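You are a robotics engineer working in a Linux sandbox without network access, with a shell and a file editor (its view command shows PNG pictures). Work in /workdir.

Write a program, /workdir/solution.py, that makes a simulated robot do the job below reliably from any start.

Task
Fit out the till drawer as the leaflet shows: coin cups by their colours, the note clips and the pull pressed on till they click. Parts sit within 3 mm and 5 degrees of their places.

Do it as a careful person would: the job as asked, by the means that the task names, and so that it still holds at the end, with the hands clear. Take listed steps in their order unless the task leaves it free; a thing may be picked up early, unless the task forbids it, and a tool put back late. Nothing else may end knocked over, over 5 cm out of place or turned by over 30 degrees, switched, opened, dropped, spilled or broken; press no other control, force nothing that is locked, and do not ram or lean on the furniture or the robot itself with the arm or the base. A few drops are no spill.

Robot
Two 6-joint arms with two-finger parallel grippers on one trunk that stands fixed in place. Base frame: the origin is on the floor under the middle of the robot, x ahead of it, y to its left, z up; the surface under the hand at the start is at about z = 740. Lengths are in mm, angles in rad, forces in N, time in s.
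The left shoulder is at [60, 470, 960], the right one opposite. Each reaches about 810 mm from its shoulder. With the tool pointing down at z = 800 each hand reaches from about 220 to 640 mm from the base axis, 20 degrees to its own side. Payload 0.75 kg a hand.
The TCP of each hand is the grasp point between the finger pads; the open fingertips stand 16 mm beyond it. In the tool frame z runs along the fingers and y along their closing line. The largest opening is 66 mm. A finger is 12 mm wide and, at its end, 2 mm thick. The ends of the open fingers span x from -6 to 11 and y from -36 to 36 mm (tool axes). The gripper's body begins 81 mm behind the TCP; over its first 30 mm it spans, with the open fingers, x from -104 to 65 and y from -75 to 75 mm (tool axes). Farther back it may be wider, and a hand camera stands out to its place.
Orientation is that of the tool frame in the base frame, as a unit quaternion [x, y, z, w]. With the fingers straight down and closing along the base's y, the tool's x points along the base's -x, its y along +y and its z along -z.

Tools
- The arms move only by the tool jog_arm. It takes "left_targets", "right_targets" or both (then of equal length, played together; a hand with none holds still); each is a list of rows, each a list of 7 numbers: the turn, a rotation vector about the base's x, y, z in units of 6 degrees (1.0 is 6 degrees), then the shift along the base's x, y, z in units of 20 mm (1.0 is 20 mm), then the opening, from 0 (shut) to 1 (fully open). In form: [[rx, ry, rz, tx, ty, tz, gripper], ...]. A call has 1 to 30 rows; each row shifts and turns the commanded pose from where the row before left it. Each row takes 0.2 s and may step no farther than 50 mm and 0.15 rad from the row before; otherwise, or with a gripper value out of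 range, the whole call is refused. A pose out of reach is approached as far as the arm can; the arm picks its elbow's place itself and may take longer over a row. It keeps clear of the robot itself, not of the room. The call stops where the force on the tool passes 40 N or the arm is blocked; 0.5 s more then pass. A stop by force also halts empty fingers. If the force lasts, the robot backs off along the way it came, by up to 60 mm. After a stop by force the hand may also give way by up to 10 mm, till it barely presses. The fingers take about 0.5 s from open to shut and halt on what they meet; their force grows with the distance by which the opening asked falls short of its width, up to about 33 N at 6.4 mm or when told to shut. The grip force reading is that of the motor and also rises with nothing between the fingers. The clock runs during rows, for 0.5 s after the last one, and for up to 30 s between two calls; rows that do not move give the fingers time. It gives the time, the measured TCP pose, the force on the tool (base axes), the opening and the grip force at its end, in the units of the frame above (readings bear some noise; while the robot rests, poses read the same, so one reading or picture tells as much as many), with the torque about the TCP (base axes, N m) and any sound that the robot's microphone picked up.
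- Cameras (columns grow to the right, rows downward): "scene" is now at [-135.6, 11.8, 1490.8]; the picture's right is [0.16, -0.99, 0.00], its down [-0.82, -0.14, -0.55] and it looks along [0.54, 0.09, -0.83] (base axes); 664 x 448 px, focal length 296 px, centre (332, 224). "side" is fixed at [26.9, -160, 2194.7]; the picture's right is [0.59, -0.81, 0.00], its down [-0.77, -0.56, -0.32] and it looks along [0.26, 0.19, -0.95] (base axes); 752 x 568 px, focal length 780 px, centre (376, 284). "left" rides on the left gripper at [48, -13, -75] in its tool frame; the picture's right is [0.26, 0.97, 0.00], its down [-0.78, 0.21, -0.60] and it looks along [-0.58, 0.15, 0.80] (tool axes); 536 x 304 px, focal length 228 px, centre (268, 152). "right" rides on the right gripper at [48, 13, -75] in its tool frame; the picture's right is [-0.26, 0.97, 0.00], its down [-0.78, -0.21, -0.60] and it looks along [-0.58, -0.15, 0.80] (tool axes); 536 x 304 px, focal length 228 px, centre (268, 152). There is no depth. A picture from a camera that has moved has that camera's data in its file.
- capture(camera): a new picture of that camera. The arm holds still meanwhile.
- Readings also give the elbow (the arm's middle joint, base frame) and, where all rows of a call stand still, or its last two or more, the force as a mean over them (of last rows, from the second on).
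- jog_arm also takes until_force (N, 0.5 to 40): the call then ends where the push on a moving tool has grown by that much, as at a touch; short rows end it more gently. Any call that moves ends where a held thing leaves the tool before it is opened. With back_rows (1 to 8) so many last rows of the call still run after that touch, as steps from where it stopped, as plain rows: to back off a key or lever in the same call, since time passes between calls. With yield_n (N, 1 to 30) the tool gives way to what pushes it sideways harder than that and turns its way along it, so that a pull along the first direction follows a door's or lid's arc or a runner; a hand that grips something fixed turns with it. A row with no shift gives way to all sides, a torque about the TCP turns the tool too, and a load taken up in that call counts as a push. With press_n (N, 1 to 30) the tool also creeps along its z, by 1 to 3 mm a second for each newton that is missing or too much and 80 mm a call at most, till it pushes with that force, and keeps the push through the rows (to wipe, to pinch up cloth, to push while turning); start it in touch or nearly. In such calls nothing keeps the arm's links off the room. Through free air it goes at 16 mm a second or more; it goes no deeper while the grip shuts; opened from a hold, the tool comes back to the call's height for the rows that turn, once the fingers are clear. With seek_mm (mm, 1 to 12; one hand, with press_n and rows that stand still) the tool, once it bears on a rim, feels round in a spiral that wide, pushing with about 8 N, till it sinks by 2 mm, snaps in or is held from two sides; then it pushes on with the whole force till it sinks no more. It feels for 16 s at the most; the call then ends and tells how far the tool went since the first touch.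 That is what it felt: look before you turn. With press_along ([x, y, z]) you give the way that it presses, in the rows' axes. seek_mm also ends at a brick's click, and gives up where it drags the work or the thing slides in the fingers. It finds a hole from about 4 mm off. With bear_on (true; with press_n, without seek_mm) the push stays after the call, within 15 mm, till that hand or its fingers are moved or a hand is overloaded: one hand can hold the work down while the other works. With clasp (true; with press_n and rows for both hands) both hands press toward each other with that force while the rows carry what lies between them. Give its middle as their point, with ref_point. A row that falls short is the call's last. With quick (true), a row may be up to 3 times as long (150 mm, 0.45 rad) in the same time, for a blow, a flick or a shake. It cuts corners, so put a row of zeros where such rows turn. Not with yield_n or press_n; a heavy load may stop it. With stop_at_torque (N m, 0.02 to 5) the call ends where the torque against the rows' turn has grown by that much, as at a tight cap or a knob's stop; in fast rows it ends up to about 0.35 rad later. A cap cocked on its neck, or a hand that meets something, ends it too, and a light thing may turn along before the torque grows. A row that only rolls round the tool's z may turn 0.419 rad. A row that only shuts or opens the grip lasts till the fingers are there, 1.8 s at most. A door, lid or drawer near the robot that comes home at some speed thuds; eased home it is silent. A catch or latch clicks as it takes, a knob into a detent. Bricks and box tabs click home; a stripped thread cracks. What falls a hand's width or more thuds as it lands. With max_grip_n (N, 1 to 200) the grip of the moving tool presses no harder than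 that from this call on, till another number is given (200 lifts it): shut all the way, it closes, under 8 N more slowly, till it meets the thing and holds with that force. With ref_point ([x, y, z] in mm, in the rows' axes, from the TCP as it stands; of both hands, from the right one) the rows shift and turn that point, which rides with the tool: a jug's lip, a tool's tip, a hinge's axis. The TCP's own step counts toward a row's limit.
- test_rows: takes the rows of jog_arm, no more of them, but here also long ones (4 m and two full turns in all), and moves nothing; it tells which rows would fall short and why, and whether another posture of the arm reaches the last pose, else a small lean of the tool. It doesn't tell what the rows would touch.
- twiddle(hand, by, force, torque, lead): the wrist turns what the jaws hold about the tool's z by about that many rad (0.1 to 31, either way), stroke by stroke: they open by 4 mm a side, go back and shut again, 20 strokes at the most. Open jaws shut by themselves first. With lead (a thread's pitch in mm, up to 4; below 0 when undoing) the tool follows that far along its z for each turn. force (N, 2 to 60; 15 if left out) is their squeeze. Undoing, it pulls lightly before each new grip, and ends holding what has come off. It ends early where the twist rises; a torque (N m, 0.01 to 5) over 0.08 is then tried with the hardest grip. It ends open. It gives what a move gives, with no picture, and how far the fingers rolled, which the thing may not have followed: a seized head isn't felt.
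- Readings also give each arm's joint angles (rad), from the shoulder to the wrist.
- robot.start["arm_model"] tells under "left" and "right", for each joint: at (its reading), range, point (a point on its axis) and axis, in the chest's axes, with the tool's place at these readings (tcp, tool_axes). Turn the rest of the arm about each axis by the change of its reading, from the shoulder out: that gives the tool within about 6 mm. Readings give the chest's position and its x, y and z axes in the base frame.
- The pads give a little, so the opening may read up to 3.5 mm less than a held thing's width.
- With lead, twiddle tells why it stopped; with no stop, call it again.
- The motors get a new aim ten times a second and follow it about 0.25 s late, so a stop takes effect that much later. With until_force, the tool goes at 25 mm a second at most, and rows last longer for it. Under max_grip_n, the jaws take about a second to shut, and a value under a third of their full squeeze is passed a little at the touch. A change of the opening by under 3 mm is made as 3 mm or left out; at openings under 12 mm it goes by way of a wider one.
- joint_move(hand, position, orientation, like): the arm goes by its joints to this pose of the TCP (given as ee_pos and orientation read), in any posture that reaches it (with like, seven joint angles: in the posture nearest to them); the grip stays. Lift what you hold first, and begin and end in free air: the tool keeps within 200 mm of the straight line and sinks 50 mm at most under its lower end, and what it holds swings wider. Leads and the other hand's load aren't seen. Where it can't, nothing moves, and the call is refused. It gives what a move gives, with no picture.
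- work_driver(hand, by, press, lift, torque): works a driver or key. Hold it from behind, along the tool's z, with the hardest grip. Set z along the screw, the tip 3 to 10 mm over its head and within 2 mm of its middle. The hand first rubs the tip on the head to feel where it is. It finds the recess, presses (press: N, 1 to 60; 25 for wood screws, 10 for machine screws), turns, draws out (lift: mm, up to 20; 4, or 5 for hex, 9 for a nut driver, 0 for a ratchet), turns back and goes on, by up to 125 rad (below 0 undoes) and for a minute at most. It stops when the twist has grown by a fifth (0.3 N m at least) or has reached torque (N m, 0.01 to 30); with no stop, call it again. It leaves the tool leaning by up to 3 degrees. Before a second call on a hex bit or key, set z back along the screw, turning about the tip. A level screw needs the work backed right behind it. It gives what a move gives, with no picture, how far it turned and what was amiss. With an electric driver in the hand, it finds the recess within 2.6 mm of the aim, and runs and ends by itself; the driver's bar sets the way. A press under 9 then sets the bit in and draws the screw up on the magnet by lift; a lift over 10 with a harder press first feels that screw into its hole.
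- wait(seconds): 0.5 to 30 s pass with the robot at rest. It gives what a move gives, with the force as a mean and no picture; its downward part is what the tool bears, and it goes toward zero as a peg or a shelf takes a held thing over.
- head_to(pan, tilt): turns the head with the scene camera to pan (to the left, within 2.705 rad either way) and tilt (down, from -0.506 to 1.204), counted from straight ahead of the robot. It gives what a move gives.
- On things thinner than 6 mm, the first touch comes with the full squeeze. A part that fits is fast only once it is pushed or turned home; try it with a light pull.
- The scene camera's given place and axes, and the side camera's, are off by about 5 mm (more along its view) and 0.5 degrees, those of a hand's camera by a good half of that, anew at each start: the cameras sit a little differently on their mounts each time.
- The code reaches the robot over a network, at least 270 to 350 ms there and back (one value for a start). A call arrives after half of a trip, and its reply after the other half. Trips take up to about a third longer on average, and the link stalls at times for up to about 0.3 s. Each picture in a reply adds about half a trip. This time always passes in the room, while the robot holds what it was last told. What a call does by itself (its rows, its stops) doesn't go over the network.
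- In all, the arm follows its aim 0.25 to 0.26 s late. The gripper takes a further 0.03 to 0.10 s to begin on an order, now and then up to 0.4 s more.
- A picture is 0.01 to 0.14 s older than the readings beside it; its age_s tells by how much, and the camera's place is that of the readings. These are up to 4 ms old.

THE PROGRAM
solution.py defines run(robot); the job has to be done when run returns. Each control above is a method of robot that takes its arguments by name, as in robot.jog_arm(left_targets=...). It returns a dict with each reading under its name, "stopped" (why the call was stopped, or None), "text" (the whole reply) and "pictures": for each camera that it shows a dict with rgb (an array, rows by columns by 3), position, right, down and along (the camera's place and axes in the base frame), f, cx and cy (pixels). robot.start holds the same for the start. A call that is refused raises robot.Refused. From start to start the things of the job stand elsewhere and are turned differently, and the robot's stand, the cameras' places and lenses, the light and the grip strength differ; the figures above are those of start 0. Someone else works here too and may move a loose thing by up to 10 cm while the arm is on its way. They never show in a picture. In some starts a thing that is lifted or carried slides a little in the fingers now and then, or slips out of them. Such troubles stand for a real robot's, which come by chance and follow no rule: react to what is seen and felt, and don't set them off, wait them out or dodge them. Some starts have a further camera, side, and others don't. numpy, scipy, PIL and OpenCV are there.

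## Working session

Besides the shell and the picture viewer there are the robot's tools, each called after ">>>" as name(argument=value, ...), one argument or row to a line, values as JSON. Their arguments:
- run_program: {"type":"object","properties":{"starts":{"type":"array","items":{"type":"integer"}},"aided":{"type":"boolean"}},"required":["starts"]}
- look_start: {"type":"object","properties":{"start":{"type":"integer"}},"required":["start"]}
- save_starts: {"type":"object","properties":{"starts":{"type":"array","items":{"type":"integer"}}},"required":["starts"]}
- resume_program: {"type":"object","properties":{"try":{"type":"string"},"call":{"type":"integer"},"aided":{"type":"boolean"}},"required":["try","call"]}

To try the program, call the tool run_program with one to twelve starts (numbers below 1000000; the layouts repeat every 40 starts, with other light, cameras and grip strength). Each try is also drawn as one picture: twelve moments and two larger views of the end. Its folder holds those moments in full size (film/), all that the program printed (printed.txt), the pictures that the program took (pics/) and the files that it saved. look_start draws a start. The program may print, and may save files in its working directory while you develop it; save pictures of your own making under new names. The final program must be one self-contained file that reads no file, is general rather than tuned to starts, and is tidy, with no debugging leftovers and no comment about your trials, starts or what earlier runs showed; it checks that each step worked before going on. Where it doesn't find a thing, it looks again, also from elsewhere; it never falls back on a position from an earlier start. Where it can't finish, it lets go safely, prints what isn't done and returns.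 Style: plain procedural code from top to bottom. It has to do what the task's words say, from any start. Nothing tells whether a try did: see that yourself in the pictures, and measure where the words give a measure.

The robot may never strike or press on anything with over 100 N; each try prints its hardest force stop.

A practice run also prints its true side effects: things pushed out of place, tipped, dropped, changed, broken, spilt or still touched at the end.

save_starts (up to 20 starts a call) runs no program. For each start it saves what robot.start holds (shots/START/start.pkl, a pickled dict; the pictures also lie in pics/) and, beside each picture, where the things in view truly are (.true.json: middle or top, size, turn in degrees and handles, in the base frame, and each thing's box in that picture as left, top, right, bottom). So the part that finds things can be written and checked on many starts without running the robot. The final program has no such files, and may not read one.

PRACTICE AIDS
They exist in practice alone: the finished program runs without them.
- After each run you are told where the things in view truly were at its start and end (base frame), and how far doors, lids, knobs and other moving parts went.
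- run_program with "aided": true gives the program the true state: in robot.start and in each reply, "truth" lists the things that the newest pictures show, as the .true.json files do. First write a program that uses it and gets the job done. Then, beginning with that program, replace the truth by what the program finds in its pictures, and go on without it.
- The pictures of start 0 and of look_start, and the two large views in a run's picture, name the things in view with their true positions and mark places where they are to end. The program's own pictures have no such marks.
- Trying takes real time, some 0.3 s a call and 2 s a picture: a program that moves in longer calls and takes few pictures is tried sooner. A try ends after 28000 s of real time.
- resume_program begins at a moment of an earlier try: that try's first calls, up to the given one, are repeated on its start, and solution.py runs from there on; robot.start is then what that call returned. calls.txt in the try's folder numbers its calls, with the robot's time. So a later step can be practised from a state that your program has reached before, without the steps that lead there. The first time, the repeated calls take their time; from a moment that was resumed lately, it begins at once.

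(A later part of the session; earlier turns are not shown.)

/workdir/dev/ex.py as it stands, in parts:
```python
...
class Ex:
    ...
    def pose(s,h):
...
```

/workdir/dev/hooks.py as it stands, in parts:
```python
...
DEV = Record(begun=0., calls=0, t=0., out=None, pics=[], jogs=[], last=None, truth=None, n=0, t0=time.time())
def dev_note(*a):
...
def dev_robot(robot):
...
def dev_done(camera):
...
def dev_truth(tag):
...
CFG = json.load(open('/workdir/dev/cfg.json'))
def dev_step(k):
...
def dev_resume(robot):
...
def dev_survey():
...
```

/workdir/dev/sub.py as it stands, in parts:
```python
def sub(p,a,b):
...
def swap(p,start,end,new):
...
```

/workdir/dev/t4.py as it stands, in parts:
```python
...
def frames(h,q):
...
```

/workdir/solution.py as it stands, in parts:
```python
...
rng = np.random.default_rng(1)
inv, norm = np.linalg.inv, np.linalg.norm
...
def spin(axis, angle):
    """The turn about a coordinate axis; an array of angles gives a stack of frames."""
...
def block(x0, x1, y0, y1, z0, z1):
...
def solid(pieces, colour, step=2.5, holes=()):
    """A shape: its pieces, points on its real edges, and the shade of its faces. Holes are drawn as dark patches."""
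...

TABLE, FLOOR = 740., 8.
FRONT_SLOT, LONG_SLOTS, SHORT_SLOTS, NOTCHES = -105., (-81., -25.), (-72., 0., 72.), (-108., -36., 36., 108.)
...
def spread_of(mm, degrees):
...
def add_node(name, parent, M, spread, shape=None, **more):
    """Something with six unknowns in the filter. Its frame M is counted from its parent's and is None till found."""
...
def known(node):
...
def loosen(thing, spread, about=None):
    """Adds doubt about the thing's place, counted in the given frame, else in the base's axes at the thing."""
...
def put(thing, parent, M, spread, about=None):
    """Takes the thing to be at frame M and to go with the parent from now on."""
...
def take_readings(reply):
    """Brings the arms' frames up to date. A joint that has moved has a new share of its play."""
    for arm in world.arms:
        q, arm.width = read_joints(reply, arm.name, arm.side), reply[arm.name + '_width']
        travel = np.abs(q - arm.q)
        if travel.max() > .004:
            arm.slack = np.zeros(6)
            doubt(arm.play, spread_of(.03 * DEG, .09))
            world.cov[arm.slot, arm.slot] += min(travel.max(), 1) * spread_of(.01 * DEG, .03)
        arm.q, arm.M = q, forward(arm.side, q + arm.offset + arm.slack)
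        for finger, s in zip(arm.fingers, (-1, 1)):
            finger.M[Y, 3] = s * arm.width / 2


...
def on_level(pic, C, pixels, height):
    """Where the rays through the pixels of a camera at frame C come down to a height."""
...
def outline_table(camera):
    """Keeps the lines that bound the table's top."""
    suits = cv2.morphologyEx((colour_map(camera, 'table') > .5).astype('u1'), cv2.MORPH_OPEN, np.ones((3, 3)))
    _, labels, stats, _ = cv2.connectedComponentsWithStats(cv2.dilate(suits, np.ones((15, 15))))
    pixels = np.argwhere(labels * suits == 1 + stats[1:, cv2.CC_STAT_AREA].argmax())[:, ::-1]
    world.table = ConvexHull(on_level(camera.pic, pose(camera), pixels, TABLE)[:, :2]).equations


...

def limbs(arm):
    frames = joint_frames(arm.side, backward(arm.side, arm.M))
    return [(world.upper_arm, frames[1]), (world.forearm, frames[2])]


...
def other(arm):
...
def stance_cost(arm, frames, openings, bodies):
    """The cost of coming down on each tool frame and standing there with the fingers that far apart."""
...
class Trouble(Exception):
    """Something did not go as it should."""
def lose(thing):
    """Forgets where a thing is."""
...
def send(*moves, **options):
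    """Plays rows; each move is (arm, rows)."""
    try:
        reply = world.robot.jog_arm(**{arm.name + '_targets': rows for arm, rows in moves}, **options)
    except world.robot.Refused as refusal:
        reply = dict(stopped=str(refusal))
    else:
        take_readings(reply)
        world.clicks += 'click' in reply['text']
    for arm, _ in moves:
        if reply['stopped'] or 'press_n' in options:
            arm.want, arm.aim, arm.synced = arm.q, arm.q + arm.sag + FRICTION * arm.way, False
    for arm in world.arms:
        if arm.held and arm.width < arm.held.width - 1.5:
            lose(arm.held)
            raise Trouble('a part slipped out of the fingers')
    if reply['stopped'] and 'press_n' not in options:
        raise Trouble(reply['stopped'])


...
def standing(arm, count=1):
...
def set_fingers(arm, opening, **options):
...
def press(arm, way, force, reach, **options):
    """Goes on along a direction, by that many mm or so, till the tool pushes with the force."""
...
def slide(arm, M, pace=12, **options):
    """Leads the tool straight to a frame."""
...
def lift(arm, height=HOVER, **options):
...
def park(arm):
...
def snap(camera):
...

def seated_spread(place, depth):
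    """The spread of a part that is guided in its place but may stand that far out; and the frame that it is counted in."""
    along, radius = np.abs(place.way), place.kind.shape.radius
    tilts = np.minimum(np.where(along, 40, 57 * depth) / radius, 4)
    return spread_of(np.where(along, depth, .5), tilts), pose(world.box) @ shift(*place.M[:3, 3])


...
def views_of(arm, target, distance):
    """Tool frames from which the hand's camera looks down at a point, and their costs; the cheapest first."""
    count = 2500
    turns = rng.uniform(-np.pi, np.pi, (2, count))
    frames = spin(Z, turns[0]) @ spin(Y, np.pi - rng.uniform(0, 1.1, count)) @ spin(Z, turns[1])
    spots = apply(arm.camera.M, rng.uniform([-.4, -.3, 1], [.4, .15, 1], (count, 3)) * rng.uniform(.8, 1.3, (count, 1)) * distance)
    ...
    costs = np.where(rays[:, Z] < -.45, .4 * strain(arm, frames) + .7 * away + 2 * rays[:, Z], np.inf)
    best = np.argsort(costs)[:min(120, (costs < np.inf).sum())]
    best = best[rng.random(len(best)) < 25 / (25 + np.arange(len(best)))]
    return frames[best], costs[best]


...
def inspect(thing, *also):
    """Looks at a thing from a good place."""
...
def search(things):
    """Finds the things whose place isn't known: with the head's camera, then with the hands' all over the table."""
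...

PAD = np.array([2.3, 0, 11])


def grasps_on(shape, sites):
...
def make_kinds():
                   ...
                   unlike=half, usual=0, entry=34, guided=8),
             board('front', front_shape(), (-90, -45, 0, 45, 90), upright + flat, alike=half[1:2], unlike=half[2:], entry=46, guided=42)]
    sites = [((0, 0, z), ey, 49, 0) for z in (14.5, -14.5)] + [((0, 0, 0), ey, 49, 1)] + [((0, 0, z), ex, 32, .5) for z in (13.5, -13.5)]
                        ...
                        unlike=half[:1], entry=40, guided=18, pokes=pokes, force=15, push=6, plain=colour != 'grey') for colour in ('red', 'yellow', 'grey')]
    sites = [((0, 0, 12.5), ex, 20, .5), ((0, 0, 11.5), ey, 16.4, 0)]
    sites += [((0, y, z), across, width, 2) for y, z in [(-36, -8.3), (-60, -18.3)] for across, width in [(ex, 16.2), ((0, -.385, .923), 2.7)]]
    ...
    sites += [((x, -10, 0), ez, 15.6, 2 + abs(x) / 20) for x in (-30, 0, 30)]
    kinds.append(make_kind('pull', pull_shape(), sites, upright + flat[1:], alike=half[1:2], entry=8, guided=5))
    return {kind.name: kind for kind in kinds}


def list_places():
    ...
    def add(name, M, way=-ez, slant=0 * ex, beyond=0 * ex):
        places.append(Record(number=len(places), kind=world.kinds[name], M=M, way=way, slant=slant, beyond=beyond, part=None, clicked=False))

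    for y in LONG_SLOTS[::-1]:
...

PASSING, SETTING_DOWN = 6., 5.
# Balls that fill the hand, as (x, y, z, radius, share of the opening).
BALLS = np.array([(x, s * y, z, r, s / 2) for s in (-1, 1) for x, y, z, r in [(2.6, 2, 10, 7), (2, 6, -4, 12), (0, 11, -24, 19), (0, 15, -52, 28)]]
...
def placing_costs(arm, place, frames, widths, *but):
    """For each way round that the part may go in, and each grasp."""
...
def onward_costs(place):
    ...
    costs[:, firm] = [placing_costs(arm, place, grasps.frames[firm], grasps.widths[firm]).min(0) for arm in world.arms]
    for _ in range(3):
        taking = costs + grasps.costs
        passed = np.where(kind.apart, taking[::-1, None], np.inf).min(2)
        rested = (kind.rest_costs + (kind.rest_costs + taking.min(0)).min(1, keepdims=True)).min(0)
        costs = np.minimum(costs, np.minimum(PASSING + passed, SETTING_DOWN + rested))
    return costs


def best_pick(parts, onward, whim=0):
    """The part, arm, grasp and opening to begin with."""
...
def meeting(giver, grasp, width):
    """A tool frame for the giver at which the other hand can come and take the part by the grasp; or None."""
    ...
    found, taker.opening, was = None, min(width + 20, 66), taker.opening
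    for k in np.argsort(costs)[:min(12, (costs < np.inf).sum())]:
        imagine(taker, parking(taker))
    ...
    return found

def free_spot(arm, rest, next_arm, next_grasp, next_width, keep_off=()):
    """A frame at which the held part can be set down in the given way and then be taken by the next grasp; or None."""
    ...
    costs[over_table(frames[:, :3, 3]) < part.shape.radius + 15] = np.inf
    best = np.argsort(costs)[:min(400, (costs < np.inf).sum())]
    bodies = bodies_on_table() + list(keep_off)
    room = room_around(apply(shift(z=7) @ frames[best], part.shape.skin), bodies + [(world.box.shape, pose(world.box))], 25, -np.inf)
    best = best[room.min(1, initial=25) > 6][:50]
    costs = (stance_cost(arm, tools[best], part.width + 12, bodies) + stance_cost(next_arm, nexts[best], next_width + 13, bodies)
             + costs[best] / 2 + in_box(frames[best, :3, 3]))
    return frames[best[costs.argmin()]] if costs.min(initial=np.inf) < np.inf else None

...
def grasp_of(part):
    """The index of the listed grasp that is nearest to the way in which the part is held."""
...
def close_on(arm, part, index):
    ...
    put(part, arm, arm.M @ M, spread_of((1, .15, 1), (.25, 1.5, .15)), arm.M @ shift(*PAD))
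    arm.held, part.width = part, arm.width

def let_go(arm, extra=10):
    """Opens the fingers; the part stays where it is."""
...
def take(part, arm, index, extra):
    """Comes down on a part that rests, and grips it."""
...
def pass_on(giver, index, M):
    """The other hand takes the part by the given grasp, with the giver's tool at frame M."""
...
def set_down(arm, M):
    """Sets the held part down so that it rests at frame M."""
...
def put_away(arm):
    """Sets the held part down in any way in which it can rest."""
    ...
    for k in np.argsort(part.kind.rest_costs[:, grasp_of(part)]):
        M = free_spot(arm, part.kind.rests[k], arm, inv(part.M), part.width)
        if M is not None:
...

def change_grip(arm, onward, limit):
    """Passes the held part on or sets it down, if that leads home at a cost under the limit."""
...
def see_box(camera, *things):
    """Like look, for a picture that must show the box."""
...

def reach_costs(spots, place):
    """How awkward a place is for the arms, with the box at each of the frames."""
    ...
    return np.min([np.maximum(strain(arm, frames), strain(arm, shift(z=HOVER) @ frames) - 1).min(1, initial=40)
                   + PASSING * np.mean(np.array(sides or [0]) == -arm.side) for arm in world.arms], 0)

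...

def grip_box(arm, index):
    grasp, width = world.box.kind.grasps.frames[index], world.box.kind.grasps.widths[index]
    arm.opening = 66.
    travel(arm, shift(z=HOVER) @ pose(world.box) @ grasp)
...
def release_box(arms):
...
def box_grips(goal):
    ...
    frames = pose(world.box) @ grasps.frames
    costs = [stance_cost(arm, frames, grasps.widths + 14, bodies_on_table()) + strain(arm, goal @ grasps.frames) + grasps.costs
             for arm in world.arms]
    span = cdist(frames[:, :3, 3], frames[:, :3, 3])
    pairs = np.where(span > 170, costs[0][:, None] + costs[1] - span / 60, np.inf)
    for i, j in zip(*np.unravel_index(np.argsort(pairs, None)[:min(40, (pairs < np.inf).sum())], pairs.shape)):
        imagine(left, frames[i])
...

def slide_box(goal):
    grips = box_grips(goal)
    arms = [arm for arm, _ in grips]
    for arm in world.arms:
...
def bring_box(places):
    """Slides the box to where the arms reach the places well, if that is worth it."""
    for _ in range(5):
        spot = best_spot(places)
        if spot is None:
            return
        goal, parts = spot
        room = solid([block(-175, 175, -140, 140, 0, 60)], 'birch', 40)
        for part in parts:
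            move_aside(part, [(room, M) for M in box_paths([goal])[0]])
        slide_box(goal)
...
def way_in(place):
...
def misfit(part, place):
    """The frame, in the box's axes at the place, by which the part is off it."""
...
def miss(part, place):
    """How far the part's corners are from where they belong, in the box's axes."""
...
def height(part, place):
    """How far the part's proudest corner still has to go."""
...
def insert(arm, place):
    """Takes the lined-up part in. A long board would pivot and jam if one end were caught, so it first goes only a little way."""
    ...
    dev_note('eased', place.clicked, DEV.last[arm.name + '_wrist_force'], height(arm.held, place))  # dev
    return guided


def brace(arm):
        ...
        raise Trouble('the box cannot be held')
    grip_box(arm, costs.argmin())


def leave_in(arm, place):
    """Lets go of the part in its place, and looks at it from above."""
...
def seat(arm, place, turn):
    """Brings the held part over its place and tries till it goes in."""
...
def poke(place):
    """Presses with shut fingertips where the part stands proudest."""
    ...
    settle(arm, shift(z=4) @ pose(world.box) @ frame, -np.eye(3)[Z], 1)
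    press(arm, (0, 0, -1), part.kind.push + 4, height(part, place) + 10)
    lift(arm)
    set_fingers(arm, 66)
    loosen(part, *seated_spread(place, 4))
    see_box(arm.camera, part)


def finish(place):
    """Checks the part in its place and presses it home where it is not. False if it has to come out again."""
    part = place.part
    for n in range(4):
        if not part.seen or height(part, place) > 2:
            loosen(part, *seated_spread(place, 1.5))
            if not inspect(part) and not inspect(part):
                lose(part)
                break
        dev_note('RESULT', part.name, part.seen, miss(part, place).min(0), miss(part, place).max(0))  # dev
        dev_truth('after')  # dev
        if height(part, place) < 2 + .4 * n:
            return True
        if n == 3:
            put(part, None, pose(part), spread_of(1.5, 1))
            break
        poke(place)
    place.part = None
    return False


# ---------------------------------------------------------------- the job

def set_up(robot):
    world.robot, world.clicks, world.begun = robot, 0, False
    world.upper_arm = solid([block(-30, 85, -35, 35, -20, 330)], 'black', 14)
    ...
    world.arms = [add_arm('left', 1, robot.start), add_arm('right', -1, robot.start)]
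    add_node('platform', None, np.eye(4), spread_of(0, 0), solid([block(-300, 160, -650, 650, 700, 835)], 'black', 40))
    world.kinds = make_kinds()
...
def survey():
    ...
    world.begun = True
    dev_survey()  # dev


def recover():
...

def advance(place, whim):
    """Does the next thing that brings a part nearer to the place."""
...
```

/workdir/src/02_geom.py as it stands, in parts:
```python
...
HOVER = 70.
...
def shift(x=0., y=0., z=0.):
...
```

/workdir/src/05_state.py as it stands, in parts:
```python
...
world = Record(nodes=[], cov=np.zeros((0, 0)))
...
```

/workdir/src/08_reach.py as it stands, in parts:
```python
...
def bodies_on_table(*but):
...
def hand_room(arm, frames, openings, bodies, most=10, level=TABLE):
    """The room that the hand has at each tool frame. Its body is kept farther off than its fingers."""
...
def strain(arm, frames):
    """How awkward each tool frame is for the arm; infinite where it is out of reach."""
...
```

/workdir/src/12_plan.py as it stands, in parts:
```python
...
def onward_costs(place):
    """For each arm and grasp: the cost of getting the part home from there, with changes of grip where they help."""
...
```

View /workdir/runs/022_start50/film.png

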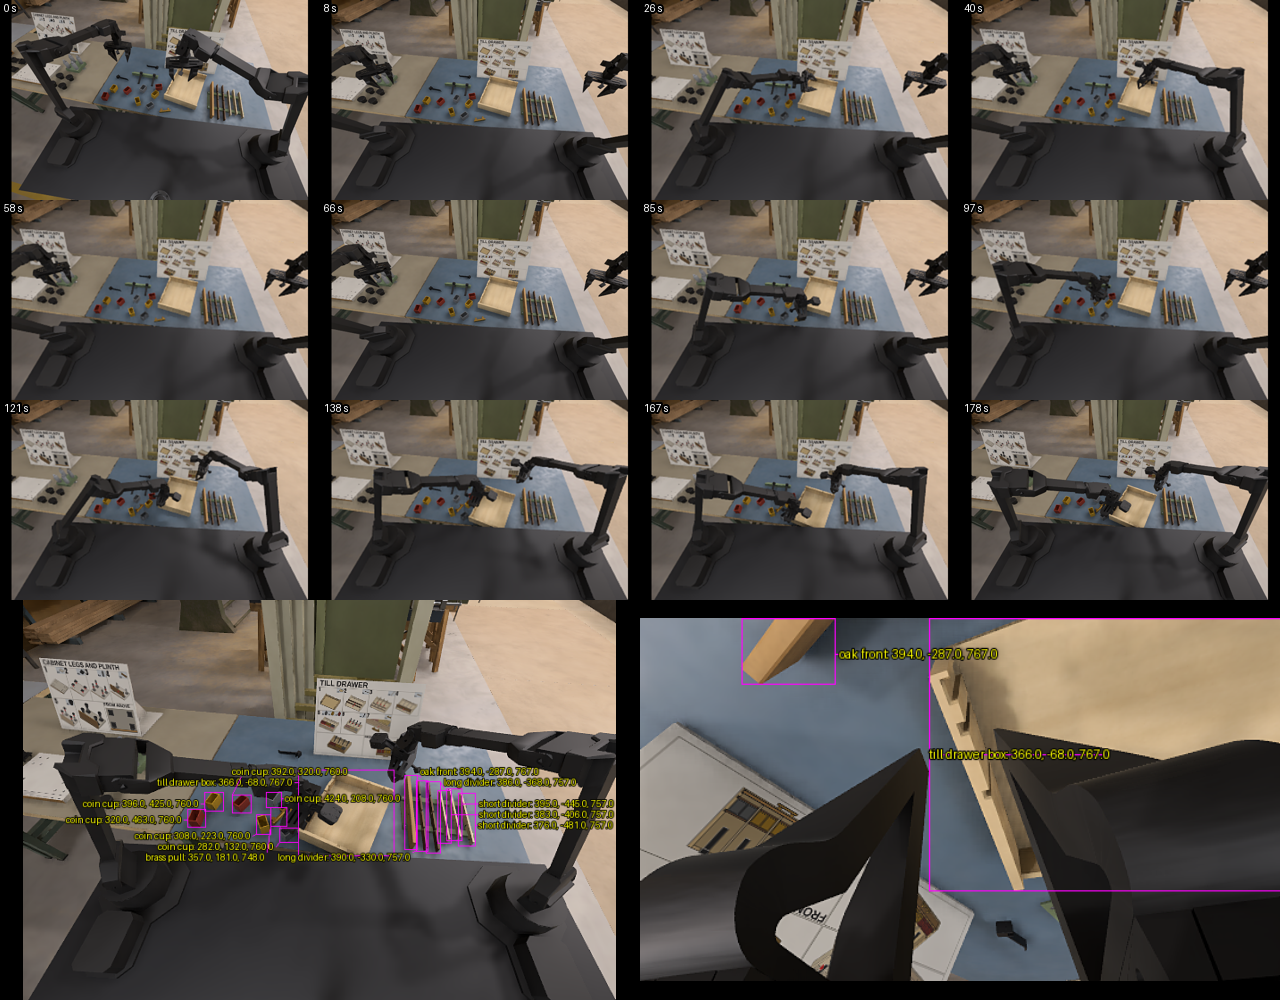

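```bash
cd /workdir/dev && cat lib.py | head -40; cat > ck.py <<'E'
from lib import *
def load(run, call=None):
    d=glob.glob('/workdir/runs/'+run+'*')[0]
    calls=sorted(int(f.split('ck_')[1][:-4]) for f in glob.glob(d+'/ck_*.pkl'))
    call=calls[0] if call is None else max(c for c in calls if c<=call)
    _,_,w=pickle.load(open('%s/ck_%d.pkl'%(d,call),'rb')); vars(world).update(vars(w)); return call
E
cat > t40.py <<'E'
from ck import *
load('022_start40',247)
place=world.places[15]; on=onward_costs(place); g=place.kind.grasps
print(len(g.costs),(on<np.inf).sum(1))
for p in world.parts:
    if p.name=='note clip' and p.M is not None and p.parent is None:
        print(pose(p).round(2)[:3])
        for arm in world.arms:
            fr=pose(p)@g.frames; s=strain(arm,fr); s2=strain(arm,shift(z=HOVER)@fr); r=hand_room(arm,fr,g.widths+5,bodies_on_table(p),5)
            ok=np.flatnonzero((r>0)&(fr[:,2,2]<-.2))
            print(arm.name,[(int(i),float(g.widths[i]),round(float(fr[i,2,2]),2),round(float(s[i]),1),round(float(s2[i]),1),round(float(r[i]),1)) for i in ok if s[i]<np.inf], len(ok))
E
python3 t40.py; grep -n "HOVER\|JOINT_LOW\|WRIST_TO" ../src/02_geom.py
```

```text
"""loads src/*.py into this namespace, plus drawing helpers"""
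import os; os.environ['OMP_NUM_THREADS']=os.environ['OPENBLAS_NUM_THREADS']='1'
import glob,pickle,time,sys
for _f in sorted(glob.glob('/workdir/src/[0-9]*.py')): exec(compile(open(_f).read(),_f,'exec'))
np.set_printoptions(precision=2,suppress=True,linewidth=170)
from mont import mont
def overlay(pic,bodies,show=None,scale=2,gamma=.7,up=np.array([0,0,-1.])):
    im=cv2.resize((np.clip(pic.rgb/np.percentile(pic.rgb,98),0,1)**gamma*255).astype('u1'),None,fx=scale,fy=scale,interpolation=cv2.INTER_CUBIC)
    sc=stage(pic,bodies,up)
    for k,(s,M) in enumerate(bodies):
        if show is not None and k not in show: continue
        P=apply(M,s.points); ok=P[:,2]>15; uv=project(pic,P); ok&=(uv>0).all(1)&(uv<pic.size).all(1)
        if not ok.any(): continue
        P=P[ok]; tn=s.tangents[ok]@M[:3,:3].T; v=trace(pic,sc,uv[ok])[0]>P[:,2]-.3
        for a,b in zip(project(pic,(P-.45*tn)[v]),project(pic,(P+.45*tn)[v])):
            cv2.line(im,tuple((((a+.5)*scale-.5)*16).astype(int).tolist()),tuple((((b+.5)*scale-.5)*16).astype(int).tolist()),(255,0,255),1,cv2.LINE_AA,4)
    return im
def campose(p):
    M=shift(*p['position']); M[:3,:3]=Rotation.from_matrix(np.array([p['right'],p['down'],p['along']]).T).as_matrix(); return M
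def mount0(s):
    r=np.array([.256*s,.9667,0]); a=np.array([-.577,.1528*s,.8022]); M=shift(48,-13.3*s,-74.2); M[:3,:3]=Rotation.from_matrix(np.array([r,np.cross(a,r),a]).T).as_matrix(); return M
def shapefit(build,b,free,colour,groups,iters=5,step=2.5,wide=2.,lim=2.):
    """groups: list of dict(views=[dict(pic,M (camera<-group frame),arg,others)], G (group frame->shape, refined), S prior cov)"""
    b=dict(b)
    for it in range(iters):
        cache={}; H=np.eye(len(free))*.02; g=np.zeros(len(free)); sc=[]; keep=[]
        for gr in groups:
            gr.setdefault('t',np.zeros(6)); A=inv(gr['S']); ga=-A@gr['t']; B=np.zeros((6,len(free)))
            for v in gr['views']:
                arg=v.get('arg')
                if arg not in cache:
                    mk=lambda b:build(b) if arg is None else build(b,arg)
                    P0=mk(b); S=solid(P0,colour,step); rows=edge_samples(P0,step)
                    pts=lambda P:np.array([P[k][i]+(P[k][j]-P[k][i])*t for k,i,j,t in rows])
                    base=pts(P0); from scipy.spatial import cKDTree; ix=cKDTree(base).query(S.points)[1]
                    cache[arg]=S,np.stack([(pts(mk({**b,k:b[k]+.01}))-base)[ix]/.01 for k in free],2)
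                S,dP=cache[arg]; M=v['M']@gr['G']@frame_of(gr['t']); v['body']=(S,M); up=v.get('up',np.array([0,0,-1.]))
                if 'own' in v:
                    f=fit_edges(v['pic'],S,M,v['own'],v.get('others',[]),up)
                    if f is None: continue
190 [0 0]
[[ -0.01   0.91  -0.41 609.42]
 [ -0.01   0.41   0.91 309.93]
 [  1.     0.01   0.   749.96]]
left [(113, 2.7, -0.7, 1.4, 1.4, 2.0), (115, 2.7, -0.86, 0.7, 0.7, 2.5), (116, 2.7, -0.86, 0.7, 0.7, 0.6), (117, 2.7, -0.96, 0.3, 0.2, 3.3), (118, 2.7, -0.96, 0.3, 0.3, 3.5), (119, 2.7, -1.0, 0.1, 0.2, 4.5), (120, 2.7, -1.0, 0.2, 0.3, 4.5), (121, 2.7, -0.97, 2.0, 2.0, 3.6), (122, 2.7, -0.97, 1.9, 1.9, 3.4), (186, 2.7, -0.87, 5.1, 4.1, 0.6), (187, 2.7, -0.87, 4.8, 3.9, 0.0)] 13
right [] 12
[[ -0.     0.03   1.   726.19]
 [  0.    -1.     0.03 291.89]
 [  1.     0.     0.   749.72]]
left [] 27
right [] 27
4:WRIST_TO_TCP = 199.7
5:HOVER = 70.
6:JOINT_LOW = np.array([-3.0, -1.75, 0.45, -2.6, 0.25, -2.98])
63:    return frames[1:] + [frames[-1] @ shift(z=WRIST_TO_TCP)]
79:    wrist = M[..., :3, 3] - WRIST_TO_TCP * M[..., :3, 2] - shoulder(side)
```

```bash
cd /workdir/dev && awk '$1>=160' ../runs/022_start55/trace.txt | cut -c1-130; python3 ov.py 022_start55 2 .6 165 171 175
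```

```text
160 287 pressed 39.07 [-0.7, -0.2, 1.4]
161 287     fit l box  n147 s0.69 w0.64 u0 d0.2 
161 287     fit l front  n57 s0.63 w0.61 u0 d0.6 
162 287     fit r box  n420 s0.49 w0.41 u1 d0.6 BAD
162 287     fit r box again n420 s0.49 w0.41 u1 d0.6 BAD
162 287     fit r box again n421 s0.49 w0.41 u0 d0.6 BAD
162 287     fit r front  n74 s0.75 w0.73 u1 d0.4 
162 287 height [-0.04 -0.49 35.87] [ 0.6  -0.27 39.69]
162 287     truth pressed till drawer box [ 7.5 -0.   0. ] 102.0 0
162 287     truth pressed oak front [ 7.6 -0.3 -1.1] -78.0 90
163 294 pressed 7.48 [-5.4, 3.2, 12.6]
164 294     fit l box  n116 s0.69 w0.56 u2 d1.4 
164 294     fit l front  n47 s0.45 w0.42 u0 d0.4 
164 294     fit l front again n47 s0.49 w0.45 u0 d0.9 
164 294     fit l front again n47 s0.50 w0.46 u0 d1.9 
165 294     fit r box  n391 s0.49 w0.41 u2 d0.7 BAD
165 294     fit r box again n390 s0.50 w0.42 u1 d0.8 BAD
165 294     fit r box again n393 s0.50 w0.42 u0 d0.9 BAD
165 294     fit r front  n74 s0.71 w0.67 u3 d1.3 
165 294 height [-1.01 -0.92  2.76] [-0.5  -0.22  5.8 ]
165 294     truth pressed till drawer box [ 7.4 -0.5  0. ] 102.0 0
165 294     truth pressed oak front [ 7.9 -1.  -1.6] -78.0 90
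166 297 eased False [2.1, -1.4, -0.9] 3.44
171 303     fit l box  n342 s0.62 w0.54 u2 d0.5 
171 303     fit l box again n343 s0.62 w0.54 u1 d0.5 
171 303     fit l front  n69 s0.60 w0.59 u1 d0.3 
175 310     fit l box  n264 s0.69 w0.52 u3 d1.1 
175 310     fit l front  n79 s0.62 w0.61 u1 d0.9 
175 310 RESULT front True [-0.22 -0.59  3.42] [-0.08  0.17  4.25]
175 310     truth after till drawer box [ 7.2 -0.9  0. ] 102.0 0
175 310     truth after oak front [ 8.2 -1.6  3.9] -78.0 90
```

View /workdir/v/m.png

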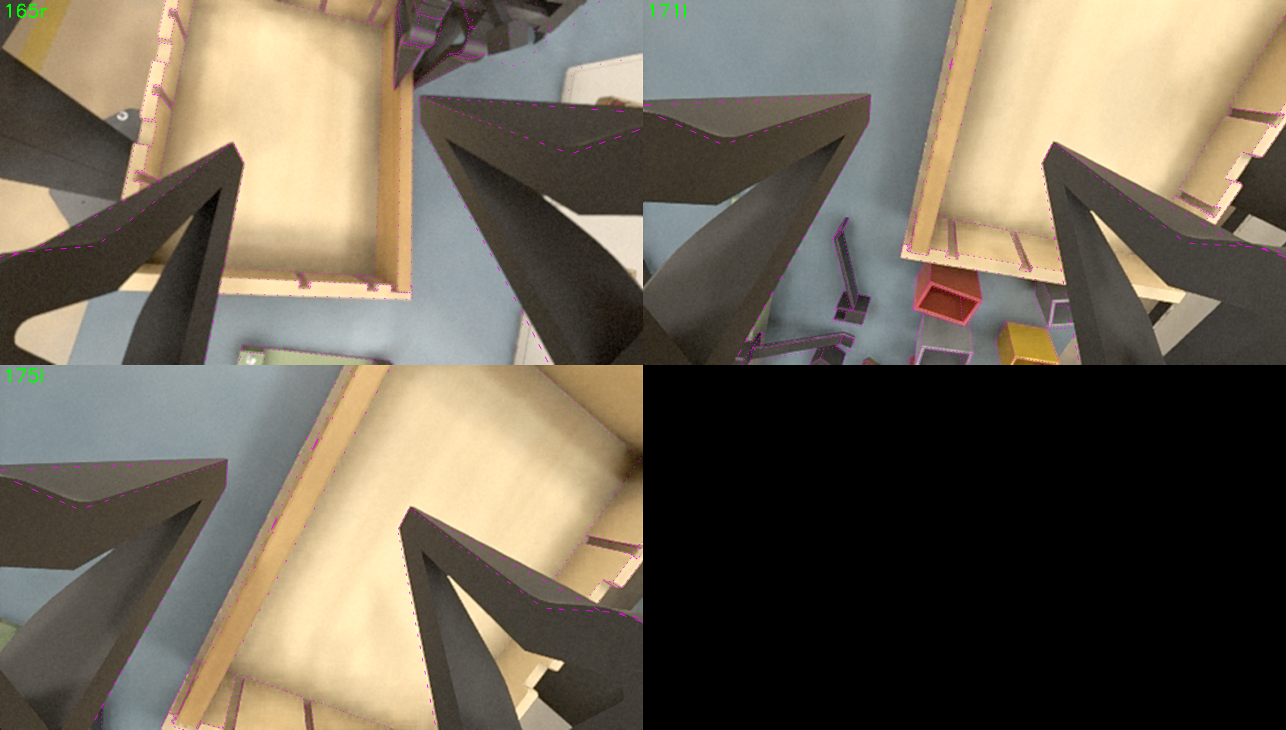

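```bash
cd /workdir/dev && cat sub.py && cat ../src/06_edges.py | sed -n 60,162p
```

```text
def sub(p,a,b):
    import glob; p=glob.glob('/workdir/src/%02d_*.py'%p)[0] if isinstance(p,int) else p
    s=open(p).read(); assert s.count(a)==1,(p,s.count(a),a); open(p,'w').write(s.replace(a,b))
def swap(p,start,end,new):
    import glob; p=glob.glob('/workdir/src/%02d_*.py'%p)[0]
    s=open(p).read(); i=s.index(start); j=s.index(end,i+1) if end else len(s); open(p,'w').write(s[:i]+new+s[j:])
    (depth_a, tone_a), (depth_b, tone_b) = (trace(pic, scene, pixels[index] + s * normal) for s in (.9, -.9))
    keep = (norm(tone_a - tone_b, axis=1) > .08) & (np.minimum(depth_a, depth_b) > .85 * points[index, Z])
    index, normal = index[keep], normal[keep]
    P = points[index]
    by_shift = np.c_[normal, -(normal * P[:, :2]).sum(1) / P[:, Z]] * pic.f / P[:, 2:] @ M[:3, :3]
    return Record(index=index, pixels=pixels[index], normal=normal, step=(tone_a - tone_b)[keep],
                  slope=np.c_[by_shift, np.cross(shape.points[index], by_shift)])


def edge_peaks(pic, edges, reach):
    """Where, across each edge, the picture has a step like the expected one, and how strong it is."""
    offsets = np.arange(-reach - 1.5, reach + 1.6, .5)
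    line = edges.pixels[:, None] + offsets[:, None] * edges.normal[:, None]
    profile = sum(sample(pic.light, line + a * edges.normal[:, None, ::-1] * [1, -1]) for a in (-1, 0, 1))
    profile = (profile / profile.mean(1, keepdims=True)) @ MIX.T
    step = profile[:, 4:] - profile[:, :-4]
    match = np.einsum('nkc,nc->nk', step, unit(edges.step))
    a, b, c = match[:, :-2], match[:, 1:-1], match[:, 2:]
    peak = (b > a) & (b >= c) & (b > .03) & (b > .6 * norm(step[:, 1:-1], axis=2))
    where = offsets[3:-3] + .5 * np.clip(.5 * (a - c) / np.minimum(a - 2 * b + c, -1e-9), -.5, .5)
    return where, peak * np.clip(b / (.4 * norm(edges.step, axis=1, keepdims=True)), 0, 1)


def search_twist(pic, edges, spread):
    """The twist, drawn from the given spread, that lays the edges best on the picture's."""
    pick = rng.permutation(len(edges.index))[:160]
    pixels, normal, slope, step = edges.pixels[pick], edges.normal[pick], edges.slope[pick], edges.step[pick]
    weight = (step / (step ** 2).sum(1, keepdims=True)).astype('f4')
    doubt = np.sqrt(np.mean((slope @ spread * slope).sum(1)))
    tries = np.vstack([np.zeros(6), rng.multivariate_normal(np.zeros(6), spread, int(np.clip(150 * doubt, 400, 2500)))])
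    for width in np.minimum([5, 4, 3, 2, 1.5], max(1.5, round(doubt / 2))):
        if width not in pic.blurred:
            pic.blurred[width] = cv2.GaussianBlur(pic.tone, None, .6 * width)
        at = pixels + (tries @ slope.T)[..., None] * normal
        seen = sample(pic.blurred[width], at + width * normal) - sample(pic.blurred[width], at - width * normal)
        score = np.clip(np.einsum('knc,nc->kn', seen, weight), -.3, .7).mean(1)
        best = tries[np.argsort(.002 * (tries @ inv(spread) * tries).sum(1) - score)[:20]]
        scatter = rng.multivariate_normal(np.zeros(6), .3 * np.cov(best.T) + .002 * spread, 300)
        tries = np.vstack([best, np.tile(best, (15, 1)) + scatter])
    return best[0]


def fit_edges(pic, shape, M, spread, others, up):
    """Fits a shape, expected at frame M in the camera with the given spread. None if too little of it shows."""
    twist, prior = np.zeros(6), inv(spread)
    edges = visible_edges(pic, shape, M, others, up)
    if len(edges.index) < 10:
        return None
    doubt = np.sqrt(np.mean((edges.slope @ spread * edges.slope).sum(1)))
    if doubt > 2.5:
        twist = search_twist(pic, edges, spread)
    for reach, widths in [(6, (3, 2, 2)), (4, (2, 1.5, 1, 1)), (3, (1, .7, .7))][0 if doubt > 2.5 else 1:]:
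        if twist.any():
            edges = visible_edges(pic, shape, M @ frame_of(twist), others, up)
        if len(edges.index) < 10:
            return None
        where, strength = edge_peaks(pic, edges, reach)
        change = np.zeros(6)
        for width in widths:
            weights = strength * np.exp(-.5 * ((where - (edges.slope @ change)[:, None]) / width) ** 2)
            total = weights.sum(1)
            found, trust = (weights * where).sum(1) / (total + 1e-12), total / (total + .15)
            weighted = edges.slope.T * trust / (width ** 2 * (2 + len(trust) / 60))
            info, pull = weighted @ edges.slope, weighted @ (found + edges.slope @ twist)
            change = np.linalg.solve(info + prior, pull) - twist
        twist = twist + change
    ways = unit(edges.slope[:, :3])
    shares = np.linalg.solve(ways.T @ ways + 5 * np.eye(3), ways.T * trust @ ways + 5 * trust.mean() * np.eye(3))
    return Record(twist=twist, info=info, pull=pull, score=trust.mean(), count=len(trust), edges=edges, trust=trust,
                  surprise=twist @ prior @ twist, weakest=np.linalg.eigvals(shares).real.min())


def in_line_with(shape, M, bodies):
    """Those bodies that may hide the shape or stand behind it."""
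    def cone(shape, M):
        middle = apply(M, shape.middle)
        return unit(middle), np.pi if norm(middle) < shape.radius else np.arcsin(shape.radius / norm(middle))
    axis, width = cone(shape, M)
    cones = [cone(*body) for body in bodies]
    return [body for body, (a, w) in zip(bodies, cones) if np.arccos(np.clip(a @ axis, -1, 1)) < w + width + .1]


def bodies_in_view(camera, but=None):
    """All known bodies as (shape, frame in the camera), but for one thing and what is in it."""
    bodies = [(node.shape, pose(node)) for node in world.nodes if node.shape is not None and known(node)
              and node is not camera.parent and (but is None or node is not but and node.parent is not but)]
    bodies += [body for arm in world.arms if arm is not camera.parent for body in limbs(arm)]
    view = inv(pose(camera))
    return [(shape, view @ M) for shape, M in bodies]


def neighbours(camera, thing, M):
    """The bodies that matter to the look of a thing at frame M in the camera."""
    contents = [(node.shape, M @ node.M) for node in world.nodes if node.parent is thing]
    return in_line_with(thing.shape, M, bodies_in_view(camera, thing)) + contents


def match(camera, thing, M=None, spread=None):
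    """Fits the thing in the camera's last picture, from where it is expected or from frame M on."""
    view = inv(pose(camera))
    M = view @ (pose(thing) if M is None else M)
    spread = relation(thing, camera)[1] if spread is None else spread
    return fit_edges(camera.pic, thing.shape, M, spread, neighbours(camera, thing, M), view[:3, Z])
```

```bash
cd /workdir/dev && cat > /tmp/p1.py <<'E'
import sys; sys.path.insert(0,'/workdir/dev')
from sub import *
# table outline
sub(7,"""    world.table = ConvexHull(on_level(camera.pic, pose(camera), pixels, TABLE)[:, :2]).equations
""","""    spots = on_level(camera.pic, pose(camera), pixels, TABLE)[:, :2]
    world.table = ConvexHull(spots[spots[:, X] > PLATFORM + 45]).equations
""")
sub(4,"TABLE, FLOOR = 740., 8.","TABLE, FLOOR, PLATFORM = 740., 8., 160.")
sub(16,"block(-300, 160, -650","block(-300, PLATFORM, -650")
# hearing
sub(9,"        world.clicks += 'click' in reply['text']\n","")
sub(5,"""    for arm in world.arms:
        q, arm.width =""","""    world.clicks += any(sound in str(reply.get('heard')) for sound in ('click', 'snap'))
    for arm in world.arms:
        q, arm.width =""")
sub(5,"Brings the arms' frames up to date. A","Counts clicks and brings the arms' frames up to date. A")
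# kinds
sub(11,"upright + flat, alike=half[1:2], unlike=half[2:]","upright + flat, unlike=half[2:]")
sub(11,"sites = [((0, 0, 12.5), ex, 20, .5), ((0, 0, 11.5), ey, 16.4, 0)]","sites = [((0, 0, 13.5), ex, 20, .5), ((0, 0, 13.3), ey, 16.4, 0), ((0, 0, -8), ey, 16.4, 3), ((0, 0, 6), ex, 20, 2)]")
sub(11,"alike=half[1:2], entry=8, guided=5))","alike=half[1:2], entry=8, guided=5, push=28))")
sub(11,"""        places.append(Record(number=len(places), kind=world.kinds[name], M=M, way=way, slant=slant, beyond=beyond, part=None, clicked=False))
""","""        kind = world.kinds[name]
        setting = SETTING_DOWN + 3 * (1 - np.eye(2))[:, None] + 6 * (np.arange(len(kind.rests)) >= kind.usual)[:, None]
        places.append(Record(number=len(places), kind=kind, M=M, way=way, slant=slant, beyond=beyond, part=None, clicked=False,
                             passing=np.full(2, PASSING), setting=setting))
""")
sub(11,"PAD = np.array([2.3, 0, 11])\n","PAD = np.array([2.3, 0, 11])\nPASSING, SETTING_DOWN = 6., 6.\n")
sub(12,"PASSING, SETTING_DOWN = 6., 5.\n","")
swap(12,"        passed = np.where(kind.apart","    return costs","""        passed = np.where(kind.apart, taking[::-1, None], np.inf).min(2) + place.passing[:, None]
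        lifted = (kind.rest_costs[:, None] + taking).min(2) + place.setting
        costs = np.minimum(costs, np.minimum(passed, (kind.rest_costs + lifted.min(2, keepdims=True)).min(1)))
""")
swap(12,"    best = best[room.min(1, initial=25) > 6][:50]","    return frames[best[costs","""    room = room.min(1, initial=25)
    costs[best] += np.where(room > 6, (25 - room) / 2, np.inf)
    best = best[np.argsort(costs[best])[:50]]
    costs = (stance_cost(arm, tools[best], part.width + 12, bodies) + stance_cost(next_arm, nexts[best], next_width + 13, bodies)
             + costs[best] / 2)
""")
sub(13,"arm.held, part.width = part, arm.width","arm.held, part.width = part, min(arm.width, width - .7)")
sub(13,"M = free_spot(arm, part.kind.rests[k], arm, inv(part.M), part.width)","M = free_spot(arm, part.kind.rests[k], arm, inv(part.M), part.width, [(world.box_room, pose(world.box))])")
swap(13,"def change_grip",None,'''def change_grip(arm, place, limit):
    """Passes the held part on or sets it down, if that leads home at a cost under the limit.
    Each kind of change that is tried costs more from then on, so that no way is tried for ever."""
    part, kind, grasps, side = arm.held, place.kind, place.kind.grasps, int(arm is world.arms[1])
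    for _ in range(8):
        taking = onward_costs(place) + grasps.costs
        passing = np.where(kind.apart[grasp_of(part)], place.passing[side] + taking[1 - side], np.inf)
        setting = place.setting[side, :, :, None] + (kind.rest_costs + kind.rest_costs[:, [grasp_of(part)]])[:, None] + taking
        dev_note('change', passing.min(), setting.min())  # dev
        if min(passing.min(), setting.min()) >= limit:
            break
        if passing.min() < setting.min():
            for index in cheapest(passing, 10):
                place.passing[side] += .5
                M = meeting(arm, grasps.frames[index], grasps.widths[index])
                if M is not None:
                    pass_on(arm, index, M)
                    return True
        else:
            rest, taker, _ = np.unravel_index(setting.argmin(), setting.shape)
            for index in cheapest(setting[rest, taker], 5):
                place.setting[side, rest, taker] += 2
                M = free_spot(arm, kind.rests[rest], world.arms[taker], grasps.frames[index], grasps.widths[index])
                if M is not None:
                    set_down(arm, M)
                    return True
    return False
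''')
sub(8,"def limbs(arm):",'''def cheapest(costs, count):
    """The indices of up to so many finite costs, the lowest first."""
    return np.argsort(costs)[:min(count, (costs < np.inf).sum())]


def limbs(arm):''')
sub(10,"best = np.argsort(costs)[:min(120, (costs < np.inf).sum())]","best = cheapest(costs, 120)")
sub(12,"for k in np.argsort(costs)[:min(12, (costs < np.inf).sum())]:","for k in cheapest(costs, 12):")
sub(12,"best = np.argsort(costs)[:min(400, (costs < np.inf).sum())]","best = cheapest(costs, 400)")
sub(14,"np.unravel_index(np.argsort(pairs, None)[:min(40, (pairs < np.inf).sum())], pairs.shape)","np.unravel_index(cheapest(pairs.ravel(), 40), pairs.shape)")
# box
sub(14,"""def grip_box(arm, index):
    grasp, width = world.box.kind.grasps.frames[index], world.box.kind.grasps.widths[index]
""","""def grip_box(arm, grasp, width):
""")
sub(14,"""    costs = [stance_cost(arm, frames, grasps.widths + 14, bodies_on_table()) + strain(arm, goal @ grasps.frames) + grasps.costs
             for arm in world.arms]
""","""    around = bodies_on_table(world.box, *(place.part for place in world.places))
    costs = [stance_cost(arm, frames, grasps.widths + 14, bodies_on_table()) + grasps.costs
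             + stance_cost(arm, goal @ grasps.frames, grasps.widths + 16, around) for arm in world.arms]
""")
sub(14,"        grip_box(arm, index)\n","        grip_box(arm, world.box.kind.grasps.frames[index], world.box.kind.grasps.widths[index])\n")
sub(14,"""        room = solid([block(-175, 175, -140, 140, 0, 60)], 'birch', 40)
""","")
sub(14,"[(room, M) for M in","[(world.box_room, M) for M in")
sub(14,"        if spot is None:\n            return\n","        if spot is None:\n            break\n")
sub(14,"        slide_box(goal)\n","        slide_box(goal)\n    return True\n")
sub(14,"    for _ in range(5):\n        spot","    for _ in range(3):\n        spot")
sub(16,"    add_node('platform'","    world.box_room = solid([block(-175, 175, -170, 140, 0, 60)], 'birch', 40)\n    add_node('platform'")
# seat
sub(15,"    grip_box(arm, costs.argmin())","    grip_box(arm, grasps.frames[costs.argmin()], grasps.widths[costs.argmin()])")
sub(15,"    return guided\n","    return guided or place.clicked\n")
sub(15,"press(arm, (0, 0, -1), part.kind.push + 4, height(part, place) + 10)\n","clicks = world.clicks\n    press(arm, -np.eye(3)[Z], part.kind.push + 2, height(part, place) + 20)\n    press(arm, -np.eye(3)[Z], 1, 0)\n    place.clicked = world.clicks > clicks\n")
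swap(15,"def leave_in","def seat",'''def expect_in(place, part, proud):
    """Takes the part to be in the place, and to stand out of it by up to that much."""
    place.part = part
    home = pose(world.box) @ shift(*place.M[:3, 3]) @ inv(misfit(part, place)) @ shift(*-place.M[:3, 3]) @ inv(pose(world.box)) @ pose(part)
    put(part, world.box, shift(*-proud / 2 * way_in(place)) @ home, *seated_spread(place, max(proud / 2, 1)))


def leave_in(arm, place):
    """Lets go of the part in its place, and looks at it from above."""
    part = arm.held
    let_go(arm, 5)
    expect_in(place, part, max(height(part, place), 0))
    lift(arm, 12)
    lift(arm, HOVER - 12)
    set_fingers(arm, 66)
    see_box(arm.camera, part)


''')
sub(15,"""    loosen(part, *seated_spread(place, 4))
    see_box(arm.camera, part)
""","""    expect_in(place, part, height(part, place))
    see_box(arm.camera, part)


def pinch(place):
    \"\"\"Squeezes the pull against the front.\"\"\"
    grasps = np.array([shift(x, FRONT_SLOT - 12, FLOOR + 26) @ spin(Y, np.pi + lean) @ spin(Z, turn) @ shift(*-PAD)
                       for x in (-13, 13) for lean in (-.5, -.25, 0, .25, .5) for turn in (0, np.pi)])
    costs = np.array([stance_cost(arm, pose(world.box) @ grasps, 50, bodies_on_table()) for arm in world.arms])
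    if costs.min() == np.inf:
        raise Trouble('the pull cannot be pressed')
    side, index = np.unravel_index((costs + rng.random(costs.shape)).argmin(), costs.shape)
    arm, clicks = world.arms[side], world.clicks
    park(other(arm))
    grip_box(arm, grasps[index], 37)
    send(standing(arm, 4))
    place.clicked = world.clicks > clicks
    release_box([arm])
    expect_in(place, place.part, height(place.part, place))
    see_box(arm.camera, place.part)
""")
swap(15,"def finish",None,'''def finish(place):
    """Checks the part in its place and presses it home where it is not. False if it has to come out again."""
    part = place.part
    for n in range(4):
        if not place.clicked and (not part.seen or height(part, place) > 1.8):
            loosen(part, *seated_spread(place, 2))
            if not any([inspect(part), inspect(part)]):
                lose(part)
                break
        dev_note('RESULT', part.name, part.seen, place.clicked, miss(part, place).min(0), miss(part, place).max(0))  # dev
        dev_truth('after')  # dev
        if place.clicked or part.kind.push <= 12 and height(part, place) < 1.8 + .4 * n:
            return True
        if n == 3:
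            put(part, None, pose(part), spread_of(1.5, 1))
        elif place.way[Y]:
            pinch(place)
        else:
            poke(place)
    place.part = None
    return False
''')
swap(16,"def advance",None,'''def try_to(step, *details):
    """Takes a step and gives its outcome. Where there is trouble, it says so and gets the hands clear."""
    for action in (lambda: step(*details), recover, recover):
        try:
            return action()
        except Trouble as trouble:
            dev_note('TROUBLE', trouble)  # dev
            if str(trouble) != world.last_trouble:
                print('Trouble:', trouble)
            world.last_trouble = str(trouble)


def fetch(place, whim):
    """Takes up a loose part that suits the place. Gives the arm that holds it, or None."""
    parts = [part for part in world.parts if part.kind is place.kind and part.parent is None]
    if any(part.M is None for part in parts) and (whim or all(part.M is None for part in parts)):
        search(parts)
    if all(part.M is None for part in parts):
        raise Trouble('no %s is to be found' % place.kind.name)
    part, arm, index, extra = best_pick([part for part in parts if part.M is not None], onward_costs(place), whim)
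    if not take(part, arm, index, extra):
        return None
    if np.abs(miss(part, place)).max() < 10:
        slide(arm, shift(*-12 * way_in(place)) @ arm.M, 6)
    lift(arm)
    return arm


def advance(place, whim):
    """Does the next thing that brings a part nearer to the place. True once the part is home."""
    if not known(world.box):
        return search([world.box])
    if place.part is None:
        arm = next((arm for arm in world.arms if arm.held), None)
        if arm is None and reach_costs(pose(world.box)[None], place, 0)[0] > 5:
            bring_box(world.places[place.number:])
        arm = arm or fetch(place, whim)
        if arm is None:
            return False
        part = arm.held
        if part.kind is not place.kind:
            return put_away(arm)
        costs = placing_costs(arm, place, inv(part.M)[None] @ shift(z=-1), part.width + 1)[:, 0]
        costs += np.inf if part.kind.grasps.costs[grasp_of(part)] >= 2 else 0
        dev_note('direct', costs)  # dev
        if change_grip(arm, place, costs.min() - 2):
            return False
        if costs.min() == np.inf:
            return put_away(arm)
        seat(arm, place, place.kind.alike[costs.argmin()])
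    return finish(place)


def rest_arms():
    for arm in world.arms:
        if arm.held:
            put_away(arm)
    for arm in world.arms:
        park(arm)
    return True


def do_job():
    if not any(try_to(survey) for _ in range(3)):
        return
    any(try_to(bring_box, world.places) for _ in range(3))
    for place in world.places:
        place.done = any(try_to(advance, place, attempt // 5) for attempt in range(30))
        if not place.done:
            return


def run(robot):
    set_up(robot)
    do_job()
    any(try_to(rest_arms) for _ in range(3))
    left_over = [place.kind.name for place in world.places if not place.done]
    print('Not done: ' + ', '.join(left_over) if left_over else 'The till drawer is fitted out.')
''')
sub(11,"part=None, clicked=False,\n","part=None, clicked=False, done=False,\n")
sub(16,"world.robot, world.clicks, world.begun = robot, 0, False","world.robot, world.clicks, world.begun, world.last_trouble = robot, 0, False, None")
sub(16,"    dev_survey()  # dev\n","    dev_survey()  # dev\n    return True\n")
sub(14,"def reach_costs(spots, place):","def reach_costs(spots, place, passing=PASSING):")
sub(14,"+ PASSING * np.mean","+ passing * np.mean")
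E
python3 /tmp/p1.py && cat >> hooks.py <<'E'
def dev_state():
    return ' '.join('%d%s' % (p.number, '' if p.done else '!') for p in world.places if p.number in CFG.get('steps', range(19)))
def run(robot):
    global print
    robot = dev_robot(robot); say = print; times = []
    print = lambda *a, **k: say(*a, **k) if 'file' in k or 'SURVEY' in str(a[0]) else None
    try:
        if not dev_resume(robot):
            set_up(robot)
            if not any(try_to(survey) for _ in range(3)): return
            dev_step(-2)
            any(try_to(bring_box, world.places) for _ in range(3))
        for k, place in enumerate(world.places):
            if not place.done and dev_step(k):
                try: place.done = any(try_to(advance, place, attempt // 5) for attempt in range(30))
                except DevStop:
                    DEV.begun = DEV.t; try_to(recover)
                except Exception:
                    dev_note('CRASH', traceback.format_exc()); say('CRASH', traceback.format_exc()[-300:]); try_to(recover)
                times.append('%d%s:%.0f' % (k, '' if place.done else '!!', DEV.t))
                if not place.done and (CFG.get('halt') or sum('!' in t for t in times) >= CFG.get('fails', 3)): break
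        dev_step(-1)
        any(try_to(rest_arms) for _ in range(3))
        snap(world.scene); dev_done(world.scene)
    except DevStop: pass
    finally: say(' '.join(times))
E
cat build.py; python3 build.py '{"limit":500}' && python3 -c "
import ast;ast.parse(open('/workdir/solution.py').read())"; python3 -m pyflakes /workdir/solution.py 2>&1 | head; cat fake.py | head -30
```

```text
import glob,sys,re,json
src='\n\n'.join(open(f).read() for f in sorted(glob.glob('/workdir/src/[0-9]*.py')))
if 'final' in sys.argv:
    src='\n'.join(l for l in src.split('\n') if not l.endswith('# dev'))
else:
    src="import os; os.environ['OMP_NUM_THREADS']=os.environ['OPENBLAS_NUM_THREADS']='1'\n"+src+'\n\n'+open('/workdir/dev/hooks.py').read()
    json.dump(json.loads(sys.argv[1]) if len(sys.argv)>1 else {},open('/workdir/dev/cfg.json','w'))
open('/workdir/solution.py','w').write(src); compile(src,'s','exec'); print(src.count('\n'),'lines')
2225 lines
python3.13: No module named pyflakes
"""dry run: kinematic fake robot + crude renderer, to catch coding errors"""
```

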